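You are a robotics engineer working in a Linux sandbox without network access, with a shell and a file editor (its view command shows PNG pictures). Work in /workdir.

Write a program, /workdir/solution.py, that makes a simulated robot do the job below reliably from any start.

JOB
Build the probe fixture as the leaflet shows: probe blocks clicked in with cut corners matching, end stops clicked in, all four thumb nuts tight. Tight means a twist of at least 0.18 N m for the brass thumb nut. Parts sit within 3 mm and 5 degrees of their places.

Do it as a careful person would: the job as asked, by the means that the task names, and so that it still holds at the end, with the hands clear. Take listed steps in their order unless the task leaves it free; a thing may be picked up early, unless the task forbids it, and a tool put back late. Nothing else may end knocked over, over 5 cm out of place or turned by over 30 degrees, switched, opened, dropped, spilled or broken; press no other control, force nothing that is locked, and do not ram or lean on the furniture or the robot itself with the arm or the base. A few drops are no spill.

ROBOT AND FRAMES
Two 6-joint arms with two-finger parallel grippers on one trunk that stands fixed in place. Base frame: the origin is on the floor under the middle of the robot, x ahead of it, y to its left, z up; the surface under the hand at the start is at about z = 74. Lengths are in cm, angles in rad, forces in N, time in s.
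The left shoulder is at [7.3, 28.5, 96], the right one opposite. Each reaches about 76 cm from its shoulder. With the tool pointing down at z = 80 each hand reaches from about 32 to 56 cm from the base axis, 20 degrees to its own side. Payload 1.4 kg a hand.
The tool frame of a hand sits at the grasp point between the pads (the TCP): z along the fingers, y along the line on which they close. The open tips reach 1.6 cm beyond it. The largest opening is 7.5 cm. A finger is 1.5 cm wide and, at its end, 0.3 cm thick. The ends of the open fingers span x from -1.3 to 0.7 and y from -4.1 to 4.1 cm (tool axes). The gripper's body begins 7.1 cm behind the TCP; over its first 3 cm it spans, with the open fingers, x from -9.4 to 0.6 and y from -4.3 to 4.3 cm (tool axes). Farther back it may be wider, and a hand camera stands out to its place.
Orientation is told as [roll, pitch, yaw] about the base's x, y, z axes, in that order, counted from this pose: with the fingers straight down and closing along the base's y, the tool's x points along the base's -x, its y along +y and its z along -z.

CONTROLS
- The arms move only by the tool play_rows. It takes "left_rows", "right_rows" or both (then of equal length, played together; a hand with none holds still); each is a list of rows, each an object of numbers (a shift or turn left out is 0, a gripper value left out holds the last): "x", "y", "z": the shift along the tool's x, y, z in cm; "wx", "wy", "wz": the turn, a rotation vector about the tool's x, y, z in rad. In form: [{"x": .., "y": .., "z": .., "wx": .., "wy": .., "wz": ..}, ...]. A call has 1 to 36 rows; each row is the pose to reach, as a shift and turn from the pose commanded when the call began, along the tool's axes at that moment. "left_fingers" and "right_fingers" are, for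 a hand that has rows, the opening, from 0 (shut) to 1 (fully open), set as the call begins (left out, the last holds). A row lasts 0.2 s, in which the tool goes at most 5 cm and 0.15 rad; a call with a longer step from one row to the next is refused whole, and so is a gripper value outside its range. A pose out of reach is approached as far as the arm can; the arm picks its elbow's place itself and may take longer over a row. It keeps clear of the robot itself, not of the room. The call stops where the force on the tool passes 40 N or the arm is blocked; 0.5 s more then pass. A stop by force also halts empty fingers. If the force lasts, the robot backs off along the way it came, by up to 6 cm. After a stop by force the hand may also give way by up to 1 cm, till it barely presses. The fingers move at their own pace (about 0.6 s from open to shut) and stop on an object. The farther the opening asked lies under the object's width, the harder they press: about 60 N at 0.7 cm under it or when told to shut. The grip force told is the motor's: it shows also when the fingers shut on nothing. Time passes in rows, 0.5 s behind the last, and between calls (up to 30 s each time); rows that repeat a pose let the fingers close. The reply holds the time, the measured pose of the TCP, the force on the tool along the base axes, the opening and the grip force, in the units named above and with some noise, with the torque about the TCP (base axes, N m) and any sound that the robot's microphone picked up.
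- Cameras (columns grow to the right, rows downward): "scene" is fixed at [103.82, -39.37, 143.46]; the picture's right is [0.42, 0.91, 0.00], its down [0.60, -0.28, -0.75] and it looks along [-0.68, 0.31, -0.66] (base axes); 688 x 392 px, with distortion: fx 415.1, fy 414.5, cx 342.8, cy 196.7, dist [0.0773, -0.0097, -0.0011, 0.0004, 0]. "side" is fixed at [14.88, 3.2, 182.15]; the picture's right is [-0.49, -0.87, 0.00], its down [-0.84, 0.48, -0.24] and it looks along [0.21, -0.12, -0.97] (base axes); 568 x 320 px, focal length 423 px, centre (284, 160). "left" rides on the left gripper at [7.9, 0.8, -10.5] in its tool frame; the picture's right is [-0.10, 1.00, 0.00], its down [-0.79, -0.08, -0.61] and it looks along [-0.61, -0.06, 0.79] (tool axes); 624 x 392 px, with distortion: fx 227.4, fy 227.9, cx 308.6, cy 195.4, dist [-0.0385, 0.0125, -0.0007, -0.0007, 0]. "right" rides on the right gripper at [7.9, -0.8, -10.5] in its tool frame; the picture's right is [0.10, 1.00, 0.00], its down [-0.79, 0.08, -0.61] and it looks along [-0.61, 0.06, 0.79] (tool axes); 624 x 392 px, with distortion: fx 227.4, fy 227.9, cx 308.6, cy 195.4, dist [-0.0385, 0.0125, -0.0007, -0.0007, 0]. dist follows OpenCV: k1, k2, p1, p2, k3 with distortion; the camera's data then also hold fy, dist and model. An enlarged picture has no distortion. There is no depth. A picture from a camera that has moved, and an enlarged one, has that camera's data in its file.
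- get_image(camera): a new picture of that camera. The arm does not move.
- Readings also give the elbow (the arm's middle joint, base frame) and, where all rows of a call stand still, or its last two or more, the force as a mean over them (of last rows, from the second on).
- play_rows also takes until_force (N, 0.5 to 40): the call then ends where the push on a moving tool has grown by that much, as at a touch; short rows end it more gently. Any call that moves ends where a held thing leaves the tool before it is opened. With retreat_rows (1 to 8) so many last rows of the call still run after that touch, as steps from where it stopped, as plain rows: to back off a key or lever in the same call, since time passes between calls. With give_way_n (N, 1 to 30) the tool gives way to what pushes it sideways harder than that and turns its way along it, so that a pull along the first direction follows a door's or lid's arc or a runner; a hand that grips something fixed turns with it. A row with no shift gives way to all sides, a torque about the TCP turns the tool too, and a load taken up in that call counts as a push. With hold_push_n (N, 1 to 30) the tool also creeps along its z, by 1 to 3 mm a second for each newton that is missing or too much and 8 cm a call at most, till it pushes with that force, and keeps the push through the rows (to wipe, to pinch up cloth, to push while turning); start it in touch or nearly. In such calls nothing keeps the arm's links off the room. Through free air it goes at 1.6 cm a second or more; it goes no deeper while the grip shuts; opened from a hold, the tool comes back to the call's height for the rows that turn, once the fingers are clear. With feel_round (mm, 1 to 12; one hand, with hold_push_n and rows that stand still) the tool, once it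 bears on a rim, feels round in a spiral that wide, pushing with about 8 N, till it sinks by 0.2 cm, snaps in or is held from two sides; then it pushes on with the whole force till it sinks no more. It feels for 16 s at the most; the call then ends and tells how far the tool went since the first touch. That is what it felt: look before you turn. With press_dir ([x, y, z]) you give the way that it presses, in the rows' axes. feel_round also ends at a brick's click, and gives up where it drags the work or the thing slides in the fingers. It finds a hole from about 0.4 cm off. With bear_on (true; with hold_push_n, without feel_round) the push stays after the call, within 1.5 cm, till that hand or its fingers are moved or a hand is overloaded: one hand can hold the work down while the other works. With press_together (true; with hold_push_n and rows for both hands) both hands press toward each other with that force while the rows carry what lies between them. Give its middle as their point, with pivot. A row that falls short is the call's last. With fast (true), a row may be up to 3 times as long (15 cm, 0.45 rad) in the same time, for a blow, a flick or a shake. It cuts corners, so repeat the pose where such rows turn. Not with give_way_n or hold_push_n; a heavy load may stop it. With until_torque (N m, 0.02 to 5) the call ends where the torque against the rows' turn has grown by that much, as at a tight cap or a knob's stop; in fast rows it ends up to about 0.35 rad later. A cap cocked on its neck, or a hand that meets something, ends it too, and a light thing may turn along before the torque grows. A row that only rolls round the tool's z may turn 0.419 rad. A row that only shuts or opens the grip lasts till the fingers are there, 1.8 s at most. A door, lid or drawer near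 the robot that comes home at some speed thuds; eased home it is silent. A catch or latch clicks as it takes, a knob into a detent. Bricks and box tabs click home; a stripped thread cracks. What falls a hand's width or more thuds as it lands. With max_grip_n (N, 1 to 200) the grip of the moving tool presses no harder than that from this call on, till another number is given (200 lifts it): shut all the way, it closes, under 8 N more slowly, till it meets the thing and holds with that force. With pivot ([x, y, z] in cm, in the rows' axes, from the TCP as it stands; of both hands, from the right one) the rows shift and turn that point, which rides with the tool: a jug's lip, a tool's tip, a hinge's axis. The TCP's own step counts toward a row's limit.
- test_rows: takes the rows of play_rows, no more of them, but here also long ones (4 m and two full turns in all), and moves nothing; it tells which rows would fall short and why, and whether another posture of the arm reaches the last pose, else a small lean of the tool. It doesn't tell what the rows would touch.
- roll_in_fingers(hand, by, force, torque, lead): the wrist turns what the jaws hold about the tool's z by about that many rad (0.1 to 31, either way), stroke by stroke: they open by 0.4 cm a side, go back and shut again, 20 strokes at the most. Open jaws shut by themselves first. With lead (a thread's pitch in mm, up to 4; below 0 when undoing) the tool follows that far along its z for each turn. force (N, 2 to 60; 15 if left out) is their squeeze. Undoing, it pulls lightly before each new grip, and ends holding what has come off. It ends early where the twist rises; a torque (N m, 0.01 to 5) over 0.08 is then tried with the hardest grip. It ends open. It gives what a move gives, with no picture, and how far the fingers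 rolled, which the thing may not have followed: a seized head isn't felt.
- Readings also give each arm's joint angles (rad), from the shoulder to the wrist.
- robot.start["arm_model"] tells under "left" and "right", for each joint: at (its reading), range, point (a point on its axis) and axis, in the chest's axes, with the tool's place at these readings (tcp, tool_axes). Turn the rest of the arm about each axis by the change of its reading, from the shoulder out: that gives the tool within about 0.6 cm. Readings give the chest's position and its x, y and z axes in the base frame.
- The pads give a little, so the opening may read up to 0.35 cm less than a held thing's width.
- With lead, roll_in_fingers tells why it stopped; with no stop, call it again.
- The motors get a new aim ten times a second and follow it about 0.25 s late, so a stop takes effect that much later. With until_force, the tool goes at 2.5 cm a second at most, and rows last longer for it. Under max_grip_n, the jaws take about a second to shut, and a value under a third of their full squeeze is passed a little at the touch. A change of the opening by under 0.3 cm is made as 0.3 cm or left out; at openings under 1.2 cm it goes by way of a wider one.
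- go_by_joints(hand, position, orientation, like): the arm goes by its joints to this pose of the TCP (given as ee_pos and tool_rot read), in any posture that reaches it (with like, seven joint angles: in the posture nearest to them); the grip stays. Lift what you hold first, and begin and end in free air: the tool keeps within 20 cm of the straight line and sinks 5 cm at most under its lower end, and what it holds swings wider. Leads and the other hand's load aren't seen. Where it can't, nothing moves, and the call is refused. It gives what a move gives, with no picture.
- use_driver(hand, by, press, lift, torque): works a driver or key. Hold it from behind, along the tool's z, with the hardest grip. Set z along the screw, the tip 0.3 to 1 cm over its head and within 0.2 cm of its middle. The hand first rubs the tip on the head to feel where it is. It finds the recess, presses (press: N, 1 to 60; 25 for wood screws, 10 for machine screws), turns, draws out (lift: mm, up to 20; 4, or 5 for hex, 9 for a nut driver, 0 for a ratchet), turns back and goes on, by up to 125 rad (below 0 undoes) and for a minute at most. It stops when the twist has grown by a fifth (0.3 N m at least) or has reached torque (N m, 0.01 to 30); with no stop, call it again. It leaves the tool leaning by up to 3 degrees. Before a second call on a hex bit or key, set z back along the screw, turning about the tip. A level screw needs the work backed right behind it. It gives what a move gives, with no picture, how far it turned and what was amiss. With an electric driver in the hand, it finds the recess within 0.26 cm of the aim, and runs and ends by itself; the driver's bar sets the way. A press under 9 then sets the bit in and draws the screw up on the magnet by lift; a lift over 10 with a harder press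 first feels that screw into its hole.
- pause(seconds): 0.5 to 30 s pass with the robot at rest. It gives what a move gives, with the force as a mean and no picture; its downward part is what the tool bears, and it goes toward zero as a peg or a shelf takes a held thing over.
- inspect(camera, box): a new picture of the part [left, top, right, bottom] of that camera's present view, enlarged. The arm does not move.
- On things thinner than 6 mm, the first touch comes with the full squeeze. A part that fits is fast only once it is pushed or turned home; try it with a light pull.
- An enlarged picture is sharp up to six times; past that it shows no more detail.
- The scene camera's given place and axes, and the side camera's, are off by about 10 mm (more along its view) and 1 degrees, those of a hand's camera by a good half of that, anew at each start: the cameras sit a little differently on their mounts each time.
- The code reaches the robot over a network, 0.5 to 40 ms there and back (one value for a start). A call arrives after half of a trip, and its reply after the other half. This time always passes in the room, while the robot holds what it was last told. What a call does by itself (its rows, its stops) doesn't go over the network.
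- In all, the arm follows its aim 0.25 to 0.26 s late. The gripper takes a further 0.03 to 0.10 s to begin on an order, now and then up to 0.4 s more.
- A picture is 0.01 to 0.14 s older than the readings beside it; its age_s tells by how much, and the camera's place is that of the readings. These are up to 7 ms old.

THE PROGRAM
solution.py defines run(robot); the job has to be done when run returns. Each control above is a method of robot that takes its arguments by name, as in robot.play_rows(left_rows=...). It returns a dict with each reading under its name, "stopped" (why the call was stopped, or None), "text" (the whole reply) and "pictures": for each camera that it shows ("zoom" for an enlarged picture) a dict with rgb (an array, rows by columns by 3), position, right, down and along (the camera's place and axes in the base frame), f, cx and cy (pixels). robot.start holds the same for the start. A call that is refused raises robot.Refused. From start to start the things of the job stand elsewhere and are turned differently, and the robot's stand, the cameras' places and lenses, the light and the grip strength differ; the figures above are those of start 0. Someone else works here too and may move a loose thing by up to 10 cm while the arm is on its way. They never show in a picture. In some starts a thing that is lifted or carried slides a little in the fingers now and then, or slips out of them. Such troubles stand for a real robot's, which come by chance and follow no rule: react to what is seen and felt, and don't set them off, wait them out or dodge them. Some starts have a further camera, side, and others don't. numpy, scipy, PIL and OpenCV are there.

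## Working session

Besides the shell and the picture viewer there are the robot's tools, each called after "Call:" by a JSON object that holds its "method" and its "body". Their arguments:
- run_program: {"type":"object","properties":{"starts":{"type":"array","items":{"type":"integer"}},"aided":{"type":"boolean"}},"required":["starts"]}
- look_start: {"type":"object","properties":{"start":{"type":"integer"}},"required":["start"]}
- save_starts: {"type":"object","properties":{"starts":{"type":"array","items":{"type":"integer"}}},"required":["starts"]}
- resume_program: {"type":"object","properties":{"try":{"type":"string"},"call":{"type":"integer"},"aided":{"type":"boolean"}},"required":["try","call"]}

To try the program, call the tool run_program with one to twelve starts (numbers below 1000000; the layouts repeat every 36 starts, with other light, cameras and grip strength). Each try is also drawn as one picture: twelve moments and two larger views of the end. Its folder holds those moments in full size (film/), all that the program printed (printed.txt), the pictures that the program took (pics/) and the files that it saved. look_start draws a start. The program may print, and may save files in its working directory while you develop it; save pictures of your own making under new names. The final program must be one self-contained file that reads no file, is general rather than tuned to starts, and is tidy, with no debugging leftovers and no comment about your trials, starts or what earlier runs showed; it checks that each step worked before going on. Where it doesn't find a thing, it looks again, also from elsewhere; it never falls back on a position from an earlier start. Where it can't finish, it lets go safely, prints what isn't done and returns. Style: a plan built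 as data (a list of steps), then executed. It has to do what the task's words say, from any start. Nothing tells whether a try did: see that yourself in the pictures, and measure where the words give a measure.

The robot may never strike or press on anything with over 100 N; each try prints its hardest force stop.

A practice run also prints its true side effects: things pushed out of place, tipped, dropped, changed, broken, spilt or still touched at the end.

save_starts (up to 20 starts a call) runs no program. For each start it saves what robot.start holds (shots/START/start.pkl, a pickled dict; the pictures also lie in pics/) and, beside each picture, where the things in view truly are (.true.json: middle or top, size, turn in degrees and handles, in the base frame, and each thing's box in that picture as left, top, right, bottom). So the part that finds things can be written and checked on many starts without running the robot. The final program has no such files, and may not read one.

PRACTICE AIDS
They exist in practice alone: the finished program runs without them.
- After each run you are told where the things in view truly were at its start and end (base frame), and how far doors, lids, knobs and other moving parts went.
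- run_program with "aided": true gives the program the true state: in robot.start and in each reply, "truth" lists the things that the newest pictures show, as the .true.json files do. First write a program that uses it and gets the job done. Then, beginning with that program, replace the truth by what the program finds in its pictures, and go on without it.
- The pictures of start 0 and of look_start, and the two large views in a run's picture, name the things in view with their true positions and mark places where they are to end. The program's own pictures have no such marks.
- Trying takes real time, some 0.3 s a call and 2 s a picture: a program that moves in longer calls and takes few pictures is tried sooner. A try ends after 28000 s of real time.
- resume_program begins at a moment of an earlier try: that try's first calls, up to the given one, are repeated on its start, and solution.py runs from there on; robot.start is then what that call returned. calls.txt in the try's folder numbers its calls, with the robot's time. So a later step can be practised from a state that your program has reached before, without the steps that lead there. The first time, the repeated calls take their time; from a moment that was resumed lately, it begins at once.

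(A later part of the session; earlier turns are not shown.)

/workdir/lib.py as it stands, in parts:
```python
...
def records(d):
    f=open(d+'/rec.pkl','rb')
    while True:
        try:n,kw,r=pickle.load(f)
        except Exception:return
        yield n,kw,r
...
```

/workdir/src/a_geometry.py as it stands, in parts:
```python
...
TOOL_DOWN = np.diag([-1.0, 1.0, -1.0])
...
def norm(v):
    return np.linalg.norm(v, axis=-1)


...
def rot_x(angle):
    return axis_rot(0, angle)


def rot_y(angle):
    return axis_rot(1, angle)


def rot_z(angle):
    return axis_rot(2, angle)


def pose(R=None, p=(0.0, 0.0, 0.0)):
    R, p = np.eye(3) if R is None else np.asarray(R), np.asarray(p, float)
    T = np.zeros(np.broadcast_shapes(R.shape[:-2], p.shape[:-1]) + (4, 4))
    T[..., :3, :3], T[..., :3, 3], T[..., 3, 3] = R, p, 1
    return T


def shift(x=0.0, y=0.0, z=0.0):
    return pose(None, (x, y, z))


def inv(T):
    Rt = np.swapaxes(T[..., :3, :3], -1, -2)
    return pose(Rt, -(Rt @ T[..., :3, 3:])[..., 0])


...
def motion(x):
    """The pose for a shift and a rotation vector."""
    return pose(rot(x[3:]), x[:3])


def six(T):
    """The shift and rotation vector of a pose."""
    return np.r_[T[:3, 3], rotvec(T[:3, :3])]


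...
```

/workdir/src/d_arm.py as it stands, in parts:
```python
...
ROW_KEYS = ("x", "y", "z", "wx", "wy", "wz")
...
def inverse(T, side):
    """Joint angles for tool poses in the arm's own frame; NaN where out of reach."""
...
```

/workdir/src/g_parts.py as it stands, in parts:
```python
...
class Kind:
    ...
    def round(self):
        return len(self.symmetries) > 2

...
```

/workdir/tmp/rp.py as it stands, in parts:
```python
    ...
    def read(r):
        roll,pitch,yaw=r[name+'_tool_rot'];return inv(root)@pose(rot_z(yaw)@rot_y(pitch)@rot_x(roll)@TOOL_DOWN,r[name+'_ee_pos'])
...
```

```bash
cd /workdir && grep -vE "displacement|identify|CPU" runs/038_start84/log.txt | cut -c1-220 | head -150
```

```text
[3 515s] marks right 0.09 0.89 152 [-1.3 -0.5  0.1 -0.1  0.   0.2]
[7 519s] marks right 0.08 0.71 191 [ 1.   1.3 -0.9 -0.1 -0.  -0.2]
[11 525s] marks right 0.1 0.72 151 [-0.6 -0.   1.  -0.  -0.  -0.2]
[12 525s] key yellow probe block [ 0.79 -0.53  0.33] 0.85
[12 525s] keyed yellow probe block -47 [-0.02  0.01  1.  ]
[12 525s] pick yellow probe block right cost 2.7 open 5.2 lean 29 rest None 
[15 534s] marks right 0.09 0.86 248 [-0.4  0.9  1.  -0.1 -0.3  0.3]
[16 534s] see yellow probe block [-0.13  1.73 -0.2  -0.22 -0.78 -0.52] m 0.82 n 120 fill 0.99
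[20 540s] down [0.32 0.43 0.17]
[21 542s] gripped 3.3 3.4 [-0.16  0.1  -1.21]
[23 543s] see yellow probe block [ 0.17  0.08 -0.11 -0.11 -0.99  0.04] m 0.55 n 56 fill 0.98
[23 543s] goal 2.9 [0.19 0.19 0.19] lean 30 slack 0.29
[26 548s] marks right 0.08 0.88 326 [ 1.4 -0.1 -0.5 -0.1  0.3 -0.1]
[31 552s] marks right 0.08 0.88 355 [ 0.1 -0.4 -0.2  0.   0.1  0. ]
[33 553s] above [ 0.04 -0.01 -0.15] [-0.24  0.95 13.54]
[35 556s] touched [0. 0.] [-1.53  0.82  1.59]
[36 557s] press 7 [ 2.59 -1.9   4.56] [-8.4 -4.9  5.9]
[37 558s] press 12 [ 2.46 -1.76  4.48] [ 3.3  2.2 12.7]
[38 559s] press 17 [ 2.23 -1.66  4.29] [ 3.2  2.2 16.3]
[39 561s] stopped stopped in row 3 (right hand): the arm was blocked; the commanded pose is now the measured one []
[46 568s] pick yellow probe block right cost 15.1 open 5.2 lean 30 rest None 
[49 571s] marks right 0.08 0.89 272 [ 0.6  1.4 -0.2  0.   0.3  0. ]
[50 571s] see yellow probe block [-1.06  0.11  0.92 -0.03 -0.17 -0.  ] m 0.92 n 110 fill 0.97
[54 577s] down [0.77 0.16 1.46]
[55 578s] gripped 3.3 3.4 [ 1.19 -0.67 -0.43]
[56 579s] press 7 [ 2.68 -2.08  4.56] [-7.5 -3.7  5.7]
[57 580s] press 12 [ 2.6  -2.08  4.44] [-1.3 -1.4 12.6]
[58 581s] press 17 [ 2.39 -2.08  4.28] [ 2.7  2.4 17.7]
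[59 583s] stopped stopped in row 3 (right hand): the arm was blocked; the commanded pose is now the measured one []
[66 590s] pick yellow probe block right cost 15.1 open 5.2 lean 30 rest None 
[69 592s] marks right 0.08 0.89 281 [ 0.5  0.8 -0.5 -0.   0.3  0. ]
[70 592s] see yellow probe block [-1.03 -0.02  0.95 -0.03 -0.27  0.02] m 0.93 n 112 fill 0.96
[74 598s] down [ 0.23 -0.4   0.33]
[75 600s] gripped 3.3 3.4 [-0.06  0.31 -0.64]
[76 601s] press 7 [ 2.55 -1.92  4.59] [-0.1  0.6  6.5]
[77 602s] press 12 [ 2.39 -1.91  4.4 ] [-3.9 -1.7 11. ]
[78 603s] press 17 [ 2.2  -1.81  4.28] [ 2.4  1.4 16.9]
[79 604s] stopped stopped in row 3 (right hand): the arm was blocked; the commanded pose is now the measured one []
[83 609s] TROUBLE click in the yellow probe block - the yellow probe block didn't click in
[88 615s] marks right 0.1 0.87 142 [-0.5 -0.9  0.5 -0.  -0.  -0.1]
[89 617s] stopped stopped in row 6 (right hand): the force on the tool passed its limit at 40 N (the readings are from after the stop); the commanded pose is now the measured one []
[96 625s] marks right 0.09 0.97 228 [-1.4  0.1  0.6  0.   0.1  0. ]
[100 629s] marks right 0.09 0.81 195 [ 0.7  0.2 -0.8 -0.2 -0.  -0.3]
[101 629s] pick yellow probe block right cost 2.8 open 5.2 lean 30 rest None 
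[104 637s] marks right 0.09 0.86 167 [-0.9  0.5 -0.1 -0.2  0.  -0.2]
[105 637s] see yellow probe block [ 0.01 -0.12 -0.49  0.15 -0.25 -0.06] m 0.91 n 134 fill 0.99
[109 643s] down [-0.12  0.08  0.25]
[110 645s] gripped 3.3 3.4 [0.11 0.17 0.35]
[112 646s] see yellow probe block [ 0.28  0.13  0.02 -0.02 -1.29  0.01] m 0.62 n 64 fill 0.81
[112 646s] goal 2.2 [0.27 0.27 0.27] lean 30 slack 0.28
[115 651s] marks right 0.08 0.89 312 [ 0.5  0.6 -0.4 -0.   0.3  0. ]
[120 654s] marks right 0.08 0.91 383 [ 0.2  0.4  0.   0.  -0.   0.1]
[122 656s] above [0.03 0.24 0.03] [-0.05 -0.09 12.05]
[124 659s] touched [0. 0.] [1.88 1.66 6.97]
[129 663s] marks right 0.08 0.89 376 [-0.3 -0.1 -0.3 -0.   0.  -0. ]
[131 665s] above [0.05 0.11 0.08] [-0.54 -0.03 11.42]
[133 668s] touched [0. 0.] [-1.45  0.31  1.18]
[134 669s] press 7 [ 2.6  -1.95  4.67] [-7.2 -4.7  6.6]
[135 670s] press 12 [ 2.46 -1.77  4.57] [ 5.4  2.1 11.7]
[136 671s] press 17 [ 2.33 -2.    4.35] [-4.3 -2.5 14.5]
[137 673s] stopped stopped in row 3 (right hand): the arm was blocked; the commanded pose is now the measured one []
[144 680s] pick yellow probe block right cost 15.1 open 5.2 lean 30 rest None 
[147 682s] marks right 0.08 0.88 282 [ 1.2 -0.6 -0.4 -0.   0.3 -0.1]
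[148 682s] see yellow probe block [-0.94  0.08  0.87  0.06 -0.18 -0.13] m 0.96 n 115 fill 0.97
[153 690s] down [ 0.12  0.02 -1.  ]
[154 691s] gripped 3.3 3.4 [-0.07  0.04 -2.16]
[155 692s] press 7 [ 2.49 -1.88  4.42] [-4.  -1.9  6.5]
[156 693s] press 12 [ 2.31 -1.86  4.24] [-4.8 -2.9 11.1]
[157 695s] press 17 [ 2.16 -1.89  4.06] [-4.3 -2.7 16.3]
[158 696s] stopped stopped in row 3 (right hand): the arm was blocked; the commanded pose is now the measured one []
[165 704s] pick yellow probe block right cost 15.1 open 5.2 lean 30 rest None 
[168 706s] marks right 0.08 0.89 272 [-0.   2.3  0.2  0.1  0.2  0.1]
[169 706s] see yellow probe block [-0.88  0.09  0.81  0.03 -0.16 -0.01] m 0.93 n 112 fill 0.97
[175 715s] down [-0.82 -1.02 -1.5 ]
[176 716s] gripped 3.3 3.4 [-0.91 -1.02 -1.69]
[177 718s] press 7 [ 2.5  -2.15  4.45] [-7.6 -3.6  7. ]
[178 719s] press 12 [ 2.4  -2.07  4.37] [ 4.4  2.7 12.4]
[179 720s] press 17 [ 2.13 -2.03  4.18] [ 0.6  1.5 18. ]
[180 722s] stopped stopped in row 3 (right hand): the arm was blocked; the commanded pose is now the measured one []
[184 726s] TROUBLE click in the yellow probe block - the yellow probe block didn't click in
[189 732s] marks right 0.09 0.9 147 [-0.6 -1.1  0.1 -0.  -0.  -0.1]
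[196 741s] marks right 0.08 0.89 206 [-0.5 -0.4 -0.3 -0.2  0.  -0.1]
[200 744s] marks right 0.08 0.9 263 [-0.8  1.5  0.4 -0.1 -0.3  0.2]
[201 744s] pick yellow probe block right cost 2.7 open 5.2 lean 30 rest None 
[204 751s] marks right 0.08 0.84 167 [-0.5  1.2 -0.  -0.2  0.  -0.2]
[205 751s] see yellow probe block [-0.23 -2.67 -0.38  0.16 -0.2  -0.03] m 0.93 n 137 fill 0.99
[209 757s] down [-0.05  0.93  0.33]
[210 758s] gripped 3.3 3.4 [ 1.1  -0.23  0.27]
[212 760s] see yellow probe block [ 0.27  0.13  0.09  0.01 -1.21 -0.01] m 0.61 n 62 fill 0.81
[212 760s] goal 2.3 [0.27 0.27 0.27] lean 30 slack 0.27
[215 764s] marks right 0.08 0.9 309 [ 0.3  1.2 -0.1  0.   0.2  0.2]
[220 768s] marks right 0.08 0.9 380 [-0.2  0.1  0.  -0.  -0.  -0. ]
[222 769s] above [-0.22  0.42  0.12] [-0.97 -0.34 12.56]
[224 772s] touched [0. 0.] [1.75 0.26 6.04]
[229 776s] marks right 0.08 0.87 370 [ 0.4 -0.9 -0.4  0.   0.1  0. ]
[231 778s] above [ 0.02  0.11 -0.17] [-0.19  0.37 11.03]
[233 781s] touched [0. 0.] [-1.51  1.15  2.01]
[234 782s] press 7 [ 2.61 -1.85  4.67] [-2.4 -1.5  5.8]
[235 783s] press 12 [ 2.49 -1.78  4.56] [ 5.6  4.  11.4]
[236 784s] press 17 [ 2.39 -1.96  4.37] [ 5.1  1.  16.1]
[237 786s] press 21 [ 2.13 -1.96  4.07] [ 2.1  2.  21.5]
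[238 787s] stopped stopped in row 3 (right hand): the arm was blocked; the commanded pose is now the measured one []
[245 795s] pick yellow probe block right cost 15.1 open 5.2 lean 30 rest None 
[248 797s] marks right 0.08 0.91 275 [-0.   1.3 -0.4  0.   0.2  0.1]
[249 797s] see yellow probe block [-1.03  0.15  0.85 -0.02 -0.23  0.29] m 0.93 n 111 fill 0.97
[253 803s] down [0.18 0.08 0.56]
[254 804s] gripped 3.3 3.4 [ 0.91 -0.83  0.59]
[255 806s] press 7 [ 2.61 -1.98  4.73] [3.9 2.7 7.9]
[256 807s] press 12 [ 2.49 -2.1   4.53] [-6.1 -2.9 11.3]
[257 808s] press 17 [ 2.33 -2.03  4.41] [ 3.5  2.3 17.3]
[258 810s] stopped stopped in row 3 (right hand): the arm was blocked; the commanded pose is now the measured one []
[265 817s] pick yellow probe block right cost 15.1 open 5.2 lean 30 rest None 
[268 819s] marks right 0.08 0.87 280 [-0.2  1.2 -0.4  0.   0.2  0. ]
[269 819s] see yellow probe block [-1.12  0.22  0.89  0.08 -0.2  -0.01] m 0.90 n 108 fill 0.97
[273 825s] down [0.54 0.04 1.65]
[274 826s] gripped 3.3 3.4 [ 0.3  -0.09 -1.42]
[275 828s] press 7 [ 2.58 -1.99  4.52] [3.6 1.7 7.7]
[276 829s] press 12 [ 2.42 -1.86  4.39] [ 4.8  2.2 12.7]
[277 830s] press 17 [ 2.2  -1.84  4.2 ] [ 3.6  1.1 17.2]
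[278 831s] stopped stopped in row 3 (right hand): the arm was blocked; the commanded pose is now the measured one []
[282 835s] TROUBLE click in the yellow probe block - the yellow probe block didn't click in
[287 842s] marks right 0.08 0.9 147 [-0.2 -0.9  0.4  0.   0.  -0.1]
[294 850s] marks right 0.08 0.92 195 [-0.9  1.5  0.1 -0.3 -0.1 -0.1]
[298 855s] marks right 0.09 0.89 152 [-0.6  2.1 -0.7  0.   0.   0. ]
[299 855s] pick yellow probe block right cost 2.8 open 5.2 lean 30 rest None 
[302 864s] marks right 0.08 0.79 159 [-0.6 -0.   0.3  0.  -0.1  0.1]
[303 864s] see yellow probe block [ 0.07  2.52  0.07  0.05 -0.29 -0.1 ] m 0.93 n 138 fill 0.99
[307 870s] down [ 0.9  -0.39 -0.58]
[308 872s] gripped 3.3 3.4 [ 0.92  0.6  -0.28]
[310 873s] see yellow probe block [ 0.1   0.07 -0.3   0.01 -0.86 -0.01] m 0.67 n 68 fill 0.81
[310 873s] goal 3.0 [0.19 0.19 0.19] lean 30 slack 0.28
[313 878s] marks right 0.08 0.9 310 [-0.1  1.   0.1  0.1  0.3  0.1]
[318 881s] marks right 0.08 0.88 372 [-0.3  0.2 -0.3 -0.1 -0.1  0. ]
[320 883s] above [-0.    0.07 -0.03] [0.62 0.21 9.86]
[322 885s] touched [0. 0.] [-0.64 -1.77  1.56]
[323 886s] press 7 [ 2.78 -2.12  4.62] [-7.8 -4.4  6.4]
[324 888s] press 12 [ 2.57 -1.88  4.48] [ 1.5  1.1 12.4]
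[325 889s] press 17 [ 2.41 -1.93  4.31] [ 0.4 -0.4 16.6]
[326 890s] stopped stopped in row 3 (right hand): the arm was blocked; the commanded pose is now the measured one []
[333 898s] pick yellow probe block right cost 15.1 open 5.2 lean 30 rest None 
[336 900s] marks right 0.08 0.87 276 [ 1.  -0.5 -0.1  0.   0.2 -0. ]
[337 900s] see yellow probe block [-1.07  0.08  0.89 -0.02 -0.23 -0.11] m 0.94 n 113 fill 0.96
[342 907s] down [-0.31 -0.97 -0.23]
[343 909s] gripped 3.3 3.4 [-0.8  -0.36 -2.32]
[344 910s] press 7 [ 2.38 -1.86  4.44] [3.4 2.5 7.7]
[345 911s] press 12 [ 2.32 -1.89  4.34] [ 5.4  3.5 11.4]
[346 912s] press 17 [ 2.08 -1.88  4.14] [ 2.6  1.8 17.4]
[347 914s] stopped stopped in row 3 (right hand): the arm was blocked; the commanded pose is now the measured one []
[354 921s] pick yellow probe block right cost 15.1 open 5.2 lean 30 rest None 
[357 923s] marks right 0.08 0.88 272 [ 0.2  0.8 -0.3  0.   0.2  0.1]
```

```bash
cd /workdir && cat tmp/calls.py; cat lib.py | head -40; cat tmp/clicks.py
```

```text
exec(open('/workdir/lib.py').read())
d,a,b=sys.argv[1],int(sys.argv[2]),int(sys.argv[3])
for i,(n,kw,r) in enumerate(records('/workdir/runs/'+d)):
    if a<=i<=b and n!='inspect':
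        arm=kw.get('hand') or ('left' if 'left_rows' in kw else 'right')
        rows=kw.get(arm+'_rows')
        s=f"{i} {n[:4]} {arm[0]} "+(f"{len(rows)} rows last {np.array(list(rows[-1].values()))} " if rows else '')+str({k:v for k,v in kw.items() if 'rows' not in k and k not in('hand','position','orientation','like')} or '')
        if isinstance(r,str):print(s,'REFUSED',r[:80],np.array(list(rows[0].values())) if rows else '')
        else:print(s,'->',np.array(r[arm+'_ee_pos']),'F',np.array(r[arm+'_force']).round(0),'w',r[arm+'_gripper_width'],'q',np.array(r[arm+'_joint angles'])[REAL_JOINTS] if len(sys.argv)>4 else '',r['stopped'] or '')
    if i>b:break
"""offline helpers: exec(open('lib.py').read())"""
import glob,pickle,sys,os,json
for _f in sorted(glob.glob('/workdir/src/[a-z]_*.py')):exec(compile(open(_f).read(),_f,'exec'))
np.set_printoptions(precision=2,suppress=True,linewidth=200)
def log(*a):print(*a)
def records(d):
    f=open(d+'/rec.pkl','rb')
    while True:
        try:n,kw,r=pickle.load(f)
        except Exception:return
        yield n,kw,r
def decode(r):
    if isinstance(r,dict):r={**r,'pictures':{k:{**v,'rgb':cv2.imdecode(v['rgb'],1)} for k,v in r['pictures'].items()}}
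    return r
def save(img,name='/workdir/tmp/a.png'):cv2.imwrite(name,np.ascontiguousarray(img[...,::-1]))
def tile(imgs,cols,scale=1):
    imgs=[cv2.resize(i,None,fx=scale,fy=scale,interpolation=cv2.INTER_AREA if scale<1 else cv2.INTER_CUBIC) for i in imgs]
    h=max(i.shape[0] for i in imgs);w=max(i.shape[1] for i in imgs)
    out=np.zeros((h*((len(imgs)+cols-1)//cols),w*cols,3),np.uint8)
    for k,i in enumerate(imgs):out[k//cols*h:k//cols*h+i.shape[0],k%cols*w:k%cols*w+i.shape[1]]=i
    return out
def draw(img,pic,solids,col=(255,0,255),s=1):
    for so in solids:
        uv=(np.clip(pic.project(so),-3000,3000)+.5)*s-.5
        cv2.polylines(img,[cv2.convexHull((uv*16).astype(np.int32))],True,col,1,cv2.LINE_AA,4)
    return img
def label(img,t):
    cv2.putText(img,str(t),(4,16),0,.5,(0,0,0),3);cv2.putText(img,str(t),(4,16),0,.5,(255,255,0),1);return img
def unpack(d):return Picture(d,d['T'])
def tri(obs):
    A=np.zeros((3,3));b=np.zeros(3);L=[]
    for p,uv in obs:
        d=unit(p.rays(uv));P=np.eye(3)-np.outer(d,d);A+=P;b+=P@p.T[:3,3];L.append((P,p.T[:3,3]))
    X=np.linalg.solve(A,b);return X,round(max(norm(P@(X-o)) for P,o in L),3)
def solve_dims(obs,g0):
    """obs: list of (picture, [(expr, uv)])"""
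    from scipy.optimize import least_squares
    names=list(g0);x0=list(g0.values())
    for p,o in obs:
        X=np.array([eval(a,dict(g0)) for a,b in o],float);U=np.array([(np.array(b)-p.centre)/p.f for a,b in o])
import glob,re,sys
for d in sorted(glob.glob('/workdir/runs/'+sys.argv[1]+'*_start*')):
    out=[];last=0;name=''
    for l in open(d+'/log.txt'):
        m=re.search(r'\] pick (\w+)',l)
        if m:name=m[1];last=0
        m=re.search(r'\] press (\d+)',l)
        if m:last=int(m[1])
        if 'heard' in l:out.append(f"{name[0]}{last}{'' if 'snap' in l else l.split()[-1]}")
        if 'blocked' in l and last:out.append(f'{name[0]}{last}B')
        m=re.search(r'\] pull (.*)',l)
        if m and name not in('thumb',):out.append(f'({m[1]})')
    print(d[-12:],' '.join(out))
```

```bash
cd /workdir && cat > tmp/blk.py <<'E'
exec(open('/workdir/lib.py').read())
def rp(r,a):
    roll,pitch,yaw=r[a+'_tool_rot'];return pose(rot_z(yaw)@rot_y(pitch)@rot_x(roll)@TOOL_DOWN,r[a+'_ee_pos'])
rowsout=[]
for d in sorted(glob.glob('/workdir/runs/'+sys.argv[1]+'*_start*')):
    aim={};last={}
    for i,(n,kw,r) in enumerate(records(d)):
        if isinstance(r,str) or n=='inspect':continue
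        if n=='start':
            for a in('left','right'):aim[a]=last[a]=rp(r,a)
            continue
        a=kw.get('hand') or ('left' if 'left_rows' in kw else 'right')
        now=rp(r,a)
        if n=='go_by_joints':aim[a]=pose(rot_z(kw['orientation'][2])@rot_y(kw['orientation'][1])@rot_x(kw['orientation'][0])@TOOL_DOWN,kw['position'])
        elif n=='play_rows':
            rows=kw[a+'_rows'];A=[aim[a]@motion(np.array([x[k] for k in ROW_KEYS])) for x in rows]
            blocked=bool(r['stopped'] and 'blocked' in r['stopped'])
            e0=six(inv(last[a])@aim[a]);e=six(inv(last[a])@A[-1]);e1=six(inv(now)@A[-1])
            if len(rows)<=5 and norm(e[:3])>2.5 and (blocked or norm(e1[:3])>2.5):
                rowsout.append((blocked,d[-8:],i,len(rows),round(norm(e0[:3]),2),round(norm(e[:3]),2),round(norm(e1[:3]),2),round(norm(e[3:]),3),round(norm(A[-1][:3,3]-aim[a][:3,3]),2),round(norm(now[:3,3]-last[a][:3,3]),2),r['stopped'][:18] if blocked else ''))
            aim[a]=now if r['stopped'] else A[-1]
        last[a]=now
pickle.dump(rowsout,open('/workdir/tmp/blk.pkl','wb'))
print('blocked d i rows lag0 lag_new lag_after rot step moved')
for x in [x for x in rowsout if x[0]][:25]:print(*x)
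print()
for x in sorted([x for x in rowsout if not x[0]],key=lambda x:-x[6])[:25]:print(*x)
E
OMP_NUM_THREADS=1 python3 tmp/blk.py 03[78]
```

```text
blocked d i rows lag0 lag_new lag_after rot step moved
True start104 1829 5 6.72 11.82 12.17 0.336 5.11 0.38 stopped in row 5 (
True start104 1849 4 9.56 13.61 14.19 0.379 4.08 0.6 stopped in row 4 (
True start104 1871 4 9.52 13.61 14.13 0.379 4.12 0.56 stopped in row 4 (
True start104 1916 5 3.84 9.17 9.97 0.249 5.35 0.81 stopped in row 5 (
True start104 1929 5 3.9 9.17 9.89 0.249 5.28 0.73 stopped in row 5 (
True start104 1951 5 7.62 13.55 13.88 0.372 5.96 0.41 stopped in row 5 (
True start104 2076 5 6.13 11.09 11.45 0.313 4.97 0.41 stopped in row 5 (
True start107 1431 3 9.67 10.97 12.1 0.194 1.31 1.26 stopped in row 3 (
True start107 1457 3 10.19 11.51 12.71 0.249 1.32 1.23 stopped in row 3 (
True start107 1482 3 10.2 11.54 12.77 0.253 1.35 1.26 stopped in row 3 (
True start107 1534 3 11.25 12.69 13.82 0.266 1.45 1.19 stopped in row 3 (
True start107 1561 3 10.16 11.46 12.59 0.246 1.31 1.22 stopped in row 3 (
True start107 1642 3 13.57 15.34 16.71 0.419 1.77 1.42 stopped in row 3 (
True start107 1848 5 9.13 13.24 13.68 0.446 4.14 0.52 stopped in row 5 (
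True _start75 260 3 13.52 16.12 16.95 0.433 2.62 0.86 stopped in row 3 (
True _start75 1432 4 12.38 15.42 16.28 0.431 3.07 0.87 stopped in row 4 (
True _start76 169 3 13.38 15.56 16.61 0.403 2.2 1.07 stopped in row 3 (
True _start76 353 4 9.11 13.05 13.59 0.358 3.96 0.58 stopped in row 4 (
True _start76 375 3 11.87 14.81 15.45 0.404 2.96 0.66 stopped in row 3 (
True _start76 1740 4 9.11 13.14 13.71 0.375 4.05 0.62 stopped in row 4 (
True _start76 1764 3 13.83 16.42 17.13 0.456 2.61 0.74 stopped in row 3 (
True _start76 1815 5 6.43 11.47 11.84 0.317 5.05 0.41 stopped in row 5 (
True _start81 574 3 13.69 16.39 17.31 0.448 2.71 0.99 stopped in row 3 (
True _start81 1635 4 9.25 13.28 13.77 0.375 4.06 0.52 stopped in row 4 (
True _start84 429 3 11.32 13.96 14.65 0.383 2.67 0.72 stopped in row 3 (

False _start76 194 3 13.28 15.58 15.16 0.418 2.33 0.52 
False _start76 1656 3 12.91 15.15 14.68 0.428 2.27 0.65 
False _start79 127 4 12.2 14.69 14.68 0.501 2.52 0.02 
False _start84 350 3 12.26 14.53 14.14 0.424 2.29 0.4 
False _start81 511 3 12.06 14.38 13.97 0.374 2.34 0.45 
False _start76 1763 3 11.22 13.97 13.83 0.385 2.77 0.16 
False _start81 573 3 11.23 14.03 13.69 0.382 2.82 0.35 
False _start84 237 3 11.31 13.96 13.58 0.383 2.67 0.4 
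False start107 1641 3 12.07 14.03 13.57 0.384 1.97 0.51 
False _start75 259 3 11.01 13.69 13.52 0.365 2.71 0.21 
False _start76 168 3 11.38 13.66 13.38 0.354 2.29 0.29 
False _start85 223 3 11.35 13.57 13.36 0.357 2.24 0.22 
False _start76 193 3 11.34 13.61 13.28 0.364 2.29 0.34 
False _start84 708 4 9.43 13.66 13.25 0.361 4.25 0.51 
False _start97 1538 3 11.34 13.5 13.2 0.377 2.18 0.3 
False _start84 802 4 9.37 13.44 13.15 0.352 4.09 0.33 
False _start76 449 3 10.72 13.37 13.03 0.36 2.67 0.36 
False _start84 614 4 9.29 13.38 13.0 0.349 4.11 0.42 
False _start85 144 3 11.28 13.3 12.98 0.324 2.04 0.34 
False _start81 1714 3 11.05 13.29 12.93 0.366 2.27 0.4 
False _start76 1655 3 11.01 13.22 12.91 0.371 2.22 0.31 
False _start88 1669 3 11.17 13.13 12.84 0.327 1.97 0.32 
False start107 284 3 10.91 13.05 12.65 0.328 2.16 0.41 
False _start75 1431 4 8.9 12.66 12.38 0.351 3.78 0.28 
False _start84 349 4 9.89 12.35 12.26 0.358 2.47 0.13 
```

```bash
cd /workdir && cat > tmp/blk.py <<'E'
exec(open('/workdir/lib.py').read())
def rp(r,a):
    roll,pitch,yaw=r[a+'_tool_rot'];return pose(rot_z(yaw)@rot_y(pitch)@rot_x(roll)@TOOL_DOWN,r[a+'_ee_pos'])
rowsout=[]
for d in sorted(glob.glob('/workdir/runs/'+sys.argv[1]+'*_start*')):
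    aim={};last={};root={};t0=0;F={}
    for i,(n,kw,r) in enumerate(records(d)):
        if isinstance(r,str):continue
        if n=='inspect':t0=r.get('t',t0);continue
        if n=='start':
            for a in('left','right'):
                aim[a]=last[a]=rp(r,a);F[a]=0
                if 'arm_model' in r: L=r['arm_model'][a];root[a]=shift(*(np.array(r["chest position"]) + [*L["point"][0][:2], L["point"][1][2]]))
            if not root:break
            continue
        a=kw.get('hand') or ('left' if 'left_rows' in kw else 'right');s=1 if a=='right' else -1
        now=rp(r,a)
        if n=='go_by_joints':aim[a]=pose(rot_z(kw['orientation'][2])@rot_y(kw['orientation'][1])@rot_x(kw['orientation'][0])@TOOL_DOWN,kw['position'])
        elif n=='play_rows':
            rows=kw[a+'_rows'];A=[aim[a]@motion(np.array([x[k] for k in ROW_KEYS])) for x in rows]
            blocked=bool(r['stopped'] and 'blocked' in r['stopped'])
            J=lambda T:inverse(inv(root[a])@T,s)
            e=six(inv(last[a])@A[-1])
            if len(rows)<=7 and norm(e[:3])>5 and (blocked or norm(six(inv(now)@A[-1])[:3])>5):
                rowsout.append(dict(b=blocked,d=d[-12:],i=i,n=len(rows),lag=J(A[-1])-J(last[a]),step=J(A[-1])-J(aim[a]),moved=J(now)-J(last[a]),dt=r['t']-t0,pos=norm(e[:3]),F=F[a],F1=np.array(r[a+'_force']),mv=now[:3,3]-last[a][:3,3],text=r['text'][:0],q=J(last[a]),lastrow=norm(A[-1][:3,3]-A[-2][:3,3]) if len(A)>1 else -1))
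            aim[a]=now if r['stopped'] else A[-1]
        last[a]=now;t0=r['t'];F[a]=np.array(r[a+'_force'])
pickle.dump(rowsout,open('/workdir/tmp/blk.pkl','wb'))
def sh(x):print(int(x['b']),x['d'][4:],x['i'],x['n'],f"pos {x['pos']:.1f} dt {x['dt']:.2f}",'lag',x['lag'],'F',x['F'].round(0),x['F1'].round(0),'mv',x['mv'],f"{x['lastrow']:.1f}")
for x in [x for x in rowsout if x['b']][:28]:sh(x)
print()
for x in sorted([x for x in rowsout if not x['b']],key=lambda x:-x['pos'])[:22]:sh(x)
E
OMP_NUM_THREADS=1 python3 tmp/blk.py 03[78]
```

```text
1 start104 1829 5 pos 11.8 dt 2.00 lag [ 0.    0.09  0.06  0.19 -0.04  0.  ] F [ 1. -0.  7.] [1. 1. 1.] mv [0.16 0.05 0.34] 0.0
1 start104 1849 4 pos 13.6 dt 1.80 lag [ 0.    0.12  0.07  0.18 -0.04  0.  ] F [-2.  1. 12.] [-2.  0.  2.] mv [ 0.29 -0.03  0.52] 0.0
1 start104 1871 4 pos 13.6 dt 1.80 lag [ 0.    0.12  0.07  0.18 -0.04  0.  ] F [ 2. -1. 11.] [-4.  2.  2.] mv [0.28 0.1  0.48] 0.0
1 start104 1916 5 pos 9.2 dt 2.00 lag [ 0.    0.07  0.04  0.14 -0.04 -0.  ] F [-6. -8.  5.] [ 1.  0. -0.] mv [0.42 0.13 0.68] 0.0
1 start104 1929 5 pos 9.2 dt 2.00 lag [ 0.    0.07  0.04  0.14 -0.04 -0.  ] F [-3. -3.  4.] [ 0.  1. -0.] mv [0.3  0.23 0.62] 0.0
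1 start104 1951 5 pos 13.6 dt 2.00 lag [ 0.    0.1   0.06  0.21 -0.06 -0.  ] F [7. 5. 4.] [-1.  0. -1.] mv [ 0.23 -0.15  0.31] 0.0
1 start104 2076 5 pos 11.1 dt 2.00 lag [ 0.    0.09  0.06  0.16 -0.07 -0.  ] F [2. 2. 6.] [ 1. -0.  0.] mv [ 0.26 -0.06  0.31] 0.0
1 start107 1431 3 pos 11.0 dt 1.40 lag [ 0.    0.18  0.09 -0.11 -0.1  -0.  ] F [-0. -1. 30.] [ 1. -1.  2.] mv [ 0.26 -0.4   1.17] 0.0
1 start107 1457 3 pos 11.5 dt 1.30 lag [ 0.    0.19  0.1  -0.04 -0.04 -0.  ] F [ 1.  1. 30.] [-1. -1.  1.] mv [0.45 0.14 1.14] 0.0
1 start107 1482 3 pos 11.5 dt 1.30 lag [ 0.    0.19  0.1  -0.04 -0.05 -0.  ] F [-1. -0. 29.] [0. 2. 3.] mv [0.48 0.11 1.16] 0.0
1 start107 1534 3 pos 12.7 dt 1.10 lag [ 0.    0.2   0.1  -0.04 -0.04 -0.  ] F [ 1. -1. 30.] [-0.  0.  2.] mv [ 0.33 -0.05  1.14] 0.0
1 start107 1561 3 pos 11.5 dt 1.30 lag [ 0.    0.19  0.1  -0.04 -0.04 -0.  ] F [-0. -2. 29.] [1. 1. 1.] mv [ 0.41 -0.1   1.15] 0.0
1 start107 1642 3 pos 15.3 dt 1.10 lag [ 0.01  0.2   0.11  0.11 -0.06  0.  ] F [ 2.  0. 27.] [1. 0. 3.] mv [0.82 0.3  1.12] 0.0
1 start107 1848 5 pos 13.2 dt 2.00 lag [ 0.    0.09  0.07  0.28 -0.08 -0.  ] F [-0.  1. 10.] [ 3. -0. -1.] mv [0.33 0.1  0.39] 0.0
1 _start75 260 3 pos 16.1 dt 1.70 lag [ 0.    0.17  0.1   0.16  0.08 -0.  ] F [-0. -1. 20.] [-4. -4.  2.] mv [0.27 0.31 0.75] 0.0
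1 _start75 1432 4 pos 15.4 dt 1.90 lag [-0.    0.15  0.09  0.18  0.09 -0.  ] F [ 1.  1. 16.] [-3. -4.  1.] mv [0.25 0.46 0.69] 0.0
1 _start76 169 3 pos 15.6 dt 1.40 lag [ 0.    0.19  0.1   0.11 -0.04  0.  ] F [-2. -1. 24.] [-0.  0.  3.] mv [0.51 0.26 0.9 ] 0.0
1 _start76 353 4 pos 13.0 dt 1.80 lag [ 0.    0.12  0.07  0.16 -0.05  0.  ] F [ 1. -0. 12.] [-0.  1.  1.] mv [0.29 0.01 0.5 ] 0.0
1 _start76 375 3 pos 14.8 dt 1.60 lag [ 0.    0.15  0.09  0.17 -0.05 -0.  ] F [-0.  1. 18.] [ 2. -0.  1.] mv [ 0.37 -0.04  0.55] 0.0
1 _start76 1740 4 pos 13.1 dt 1.80 lag [ 0.    0.12  0.07  0.18 -0.06 -0.  ] F [ 1.  0. 11.] [-1. -1.  2.] mv [ 0.34 -0.06  0.52] 0.0
1 _start76 1764 3 pos 16.4 dt 1.70 lag [ 0.    0.17  0.1   0.18 -0.05 -0.  ] F [-3. -1. 20.] [-6. -3.  1.] mv [0.32 0.04 0.67] 0.0
1 _start76 1815 5 pos 11.5 dt 2.00 lag [ 0.    0.09  0.06  0.16 -0.07 -0.  ] F [2. 2. 7.] [-1. -1.  1.] mv [ 0.13 -0.04  0.39] 0.0
1 _start81 574 3 pos 16.4 dt 1.60 lag [ 0.    0.17  0.1   0.18 -0.05  0.  ] F [ 0. -0. 20.] [-3. -1.  2.] mv [0.49 0.   0.86] 0.0
1 _start81 1635 4 pos 13.3 dt 1.80 lag [ 0.    0.12  0.07  0.18 -0.06 -0.  ] F [ 2.  1. 11.] [ 1.  1. -0.] mv [ 0.26 -0.02  0.45] 0.0
1 _start84 429 3 pos 14.0 dt 1.60 lag [ 0.    0.15  0.08  0.15 -0.05  0.  ] F [ 0.  0. 16.] [2. 1. 2.] mv [ 0.46 -0.01  0.55] 0.0
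1 _start84 451 3 pos 14.2 dt 1.60 lag [ 0.    0.15  0.08  0.16 -0.05  0.  ] F [ 1.  0. 16.] [3. 2. 2.] mv [0.47 0.05 0.5 ] 0.0
1 _start84 472 3 pos 14.2 dt 1.60 lag [ 0.    0.15  0.08  0.16 -0.04 -0.  ] F [-1. -0. 17.] [4. 2. 1.] mv [0.46 0.09 0.55] 0.0
1 _start84 520 4 pos 13.7 dt 1.80 lag [ 0.    0.12  0.07  0.16 -0.06 -0.  ] F [ 1. -1. 11.] [-6.  5.  1.] mv [0.12 0.07 0.63] 0.0

0 _start76 194 3 pos 15.6 dt 1.10 lag [ 0.    0.18  0.1   0.13 -0.04 -0.  ] F [ 1. -0. 24.] [ 2. -0. 27.] mv [-0.18 -0.05 -0.48] 0.0
0 _start76 1656 3 pos 15.2 dt 1.10 lag [ 0.    0.18  0.11  0.14 -0.04 -0.  ] F [ 2.  1. 24.] [ 3.  2. 26.] mv [ 0.04 -0.14 -0.63] 0.0
0 _start79 127 4 pos 14.7 dt 0.70 lag [ 0.    0.12  0.08  0.29 -0.12  0.  ] F [-0.  0. 20.] [-0. -0. 21.] mv [ 0.    0.01 -0.02] 0.0
0 _start84 350 3 pos 14.5 dt 1.10 lag [ 0.    0.15  0.09  0.13  0.2  -0.  ] F [-1.  0. 20.] [ 3.  2. 23.] mv [-0.19 -0.14 -0.32] 0.0
0 _start81 511 3 pos 14.4 dt 1.10 lag [ 0.    0.17  0.09  0.12 -0.03  0.  ] F [ 0.  0. 21.] [-3. -1. 24.] mv [-0.19  0.04 -0.41] 0.0
0 _start81 573 3 pos 14.0 dt 1.10 lag [ 0.    0.14  0.08  0.15 -0.04  0.  ] F [-1. -1. 16.] [ 0. -0. 20.] mv [-0.17 -0.04 -0.3 ] 0.0
0 start107 1641 3 pos 14.0 dt 1.10 lag [ 0.    0.18  0.1   0.1  -0.06  0.  ] F [-1. -1. 24.] [ 2.  0. 27.] mv [-0.13 -0.06 -0.49] 0.0
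0 _start76 1763 3 pos 14.0 dt 1.10 lag [ 0.    0.15  0.08  0.15 -0.04 -0.  ] F [-1. -1. 15.] [-3. -1. 20.] mv [-0.06  0.02 -0.15] 0.0
0 _start84 237 3 pos 14.0 dt 1.20 lag [ 0.    0.15  0.08  0.15 -0.04  0.  ] F [ 5.  1. 16.] [ 2.  2. 22.] mv [-0.26  0.   -0.3 ] 0.9
0 _start75 259 3 pos 13.7 dt 1.10 lag [ 0.    0.15  0.08  0.13  0.07 -0.  ] F [-1. -1. 15.] [-0. -1. 20.] mv [-0.1   0.02 -0.18] 0.0
0 _start76 168 3 pos 13.7 dt 1.20 lag [ 0.    0.16  0.09  0.1  -0.04  0.  ] F [ 3.  1. 21.] [-2. -1. 24.] mv [-0.16 -0.06 -0.23] 0.0
0 _start84 708 4 pos 13.7 dt 1.30 lag [ 0.    0.12  0.07  0.16 -0.06 -0.  ] F [ 2. -1. 12.] [-4.  2. 15.] mv [-0.33 -0.16 -0.36] 0.0
0 _start76 193 3 pos 13.6 dt 1.20 lag [ 0.    0.16  0.09  0.11 -0.03 -0.  ] F [ 1. -1. 20.] [ 1. -0. 24.] mv [-0.2   0.05 -0.27] 0.0
0 _start85 223 3 pos 13.6 dt 1.10 lag [ 0.    0.16  0.09  0.09  0.1  -0.  ] F [ 2.  2. 20.] [ 2.  0. 24.] mv [-0.12 -0.06 -0.17] 0.0
0 _start97 1538 3 pos 13.5 dt 1.20 lag [ 0.    0.17  0.09  0.12 -0.02  0.  ] F [ 0.  1. 21.] [-2.  1. 24.] mv [-0.15  0.06 -0.25] 0.0
0 _start84 802 4 pos 13.4 dt 1.30 lag [ 0.    0.12  0.07  0.15 -0.06 -0.  ] F [-0.  0. 10.] [ 1. -1. 16.] mv [-0.1  -0.02 -0.31] 0.0
0 _start84 614 4 pos 13.4 dt 1.30 lag [ 0.    0.13  0.07  0.15 -0.06 -0.  ] F [ 3. -2. 12.] [ 1. -0. 17.] mv [-0.23 -0.03 -0.35] 0.0
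0 _start76 449 3 pos 13.4 dt 1.20 lag [ 0.    0.14  0.08  0.09  0.17 -0.  ] F [ 1. -1. 16.] [ 2. -1. 19.] mv [-0.14  0.03 -0.33] 0.0
0 _start85 144 3 pos 13.3 dt 1.10 lag [ 0.    0.18  0.1   0.05 -0.    0.  ] F [ 1.  1. 24.] [ 3.  2. 28.] mv [-0.1  -0.05 -0.32] 0.0
0 _start81 1714 3 pos 13.3 dt 1.10 lag [ 0.    0.16  0.09  0.12 -0.04 -0.  ] F [-3. -1. 20.] [ 2.  1. 24.] mv [-0.14 -0.02 -0.37] 0.0
0 _start76 1655 3 pos 13.2 dt 1.20 lag [ 0.    0.16  0.09  0.12 -0.04 -0.  ] F [ 1.  0. 20.] [ 2.  1. 24.] mv [-0.16 -0.1  -0.25] 0.0
0 _start88 1669 3 pos 13.1 dt 1.10 lag [ 0.    0.18  0.1   0.05 -0.01  0.  ] F [ 0.  0. 24.] [ 2.  0. 26.] mv [-0.1  -0.01 -0.3 ] 0.0
```

```bash
cd /workdir && python3 tmp/clicks.py 037 | cut -c1-260; python3 tmp/calls.py 037_start79 124 129; grep -n "127 " runs/037_start79/log.txt | head
```

```text
037_start104 g17 b12 y12 r12 e7 e7B (0.62) e12B (0.45) e12B (0.89) e7B (0.11) e21 e7B (0.44) e17
037_start107 g21 b17 y12 r21 e32B (0.65) e32B (0.63) e32B (0.71) e32B (0.79) e32B (0.65) e21 e29B (0.76) e12 e12 e12 e12B
/037_start75 g17 b17 y17 r21B (0.59) r25 e12 e0 e12 e17B (0.62) e12
/037_start76 g25B (0.55) g25 b21 y12B (0.62) y17 y17B r17 e25 e12 e12B (0.53) e21 e21B e7B (0.39)
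/037_start77 g12 b25 y21 r21 (0.78) (0.77) (0.84) (0.8) (0.75) (0.76) (0.76) (0.67) (0.74) (0.95) (0.77) (0.76) (0.69) (0.75) (0.83) (0.7) (0.88) (0.76) (0.86)
/037_start79 (0.68) g21 b21 y12 r25 (0.75) e25 e17 e25 e7
/037_start81 g21 b21 y21 r21 r21B e12 e12B e7 e21 e21
/037_start84 g21 b12 y17B (0.82) y17B (0.58) y17B (0.68) y12B (0.89) y17B (0.62) y17B (0.76) y17B (1.24) y17B (0.66) y17B (0.66) y17B (1.08) y17B (0.7) y17B (0.84) y17B (1.08) y17B (0.6) y17B (0.63)
/037_start85 g25 b25B (0.47) b17 y17B (0.6) y17B (0.69) y17B (0.68) y7B (0.5) y17B (0.64) y17B (0.71) y7B (0.52) y17B (0.62) y17B (0.64) y12B (0.48) y17B (0.8) y17B (0.83) y12B (0.48) y17B (0.9) y17B (0.72) y12B (0.75) y17B (0.67) y17B (0.67) y12B (0.54) y17B 
/037_start88 g12 g12B b12B (0.61) b25 y25 r17 e0 (0.98) e12B (0.81) (0.71) e7 e25 e12 e12B
/037_start93 g21 b7 y17 r21 e12 e12 e25 e7
/037_start97 g12 g12B b17 y17 y17B r12 e7B (0.9) e21 e7 e12 e12B e12
124 play r 4 rows last [ 2.95 -1.17  0.04  0.02  0.09 -0.04]  -> [39.83 -8.15 79.04] F [-1. -0. 12.] w 3.3 q  
125 play r 4 rows last [ 3.   -1.11  0.01  0.02  0.1  -0.05]  -> [39.69 -8.17 78.89] F [ 0.  0. 15.] w 3.3 q  
126 play r 4 rows last [ 2.33 -0.84  0.04  0.02  0.08 -0.03]  -> [39.42 -8.28 78.61] F [-0.  0. 20.] w 3.3 q  
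127 play r 4 rows last [ 2.38 -0.83  0.11  0.02  0.08 -0.03]  -> [39.42 -8.27 78.59] F [-0. -0. 21.] w 3.3 q  
128 go_b r  -> [40.2  -8.23 79.39] F [0. 1. 2.] w 3.3 q  
129 play r 3 rows last [-1.12  0.02 -0.01  0.01 -0.03  0.01]  -> [40.2  -8.23 79.42] F [-0. -0. -1.] w 3.3 q  
96:[127 196s] stopped out of reach ["as the arm can: row 1 (row 1: the arm would meet the robot's body; short by 0.5 cm and 0.017 rad)"]
```

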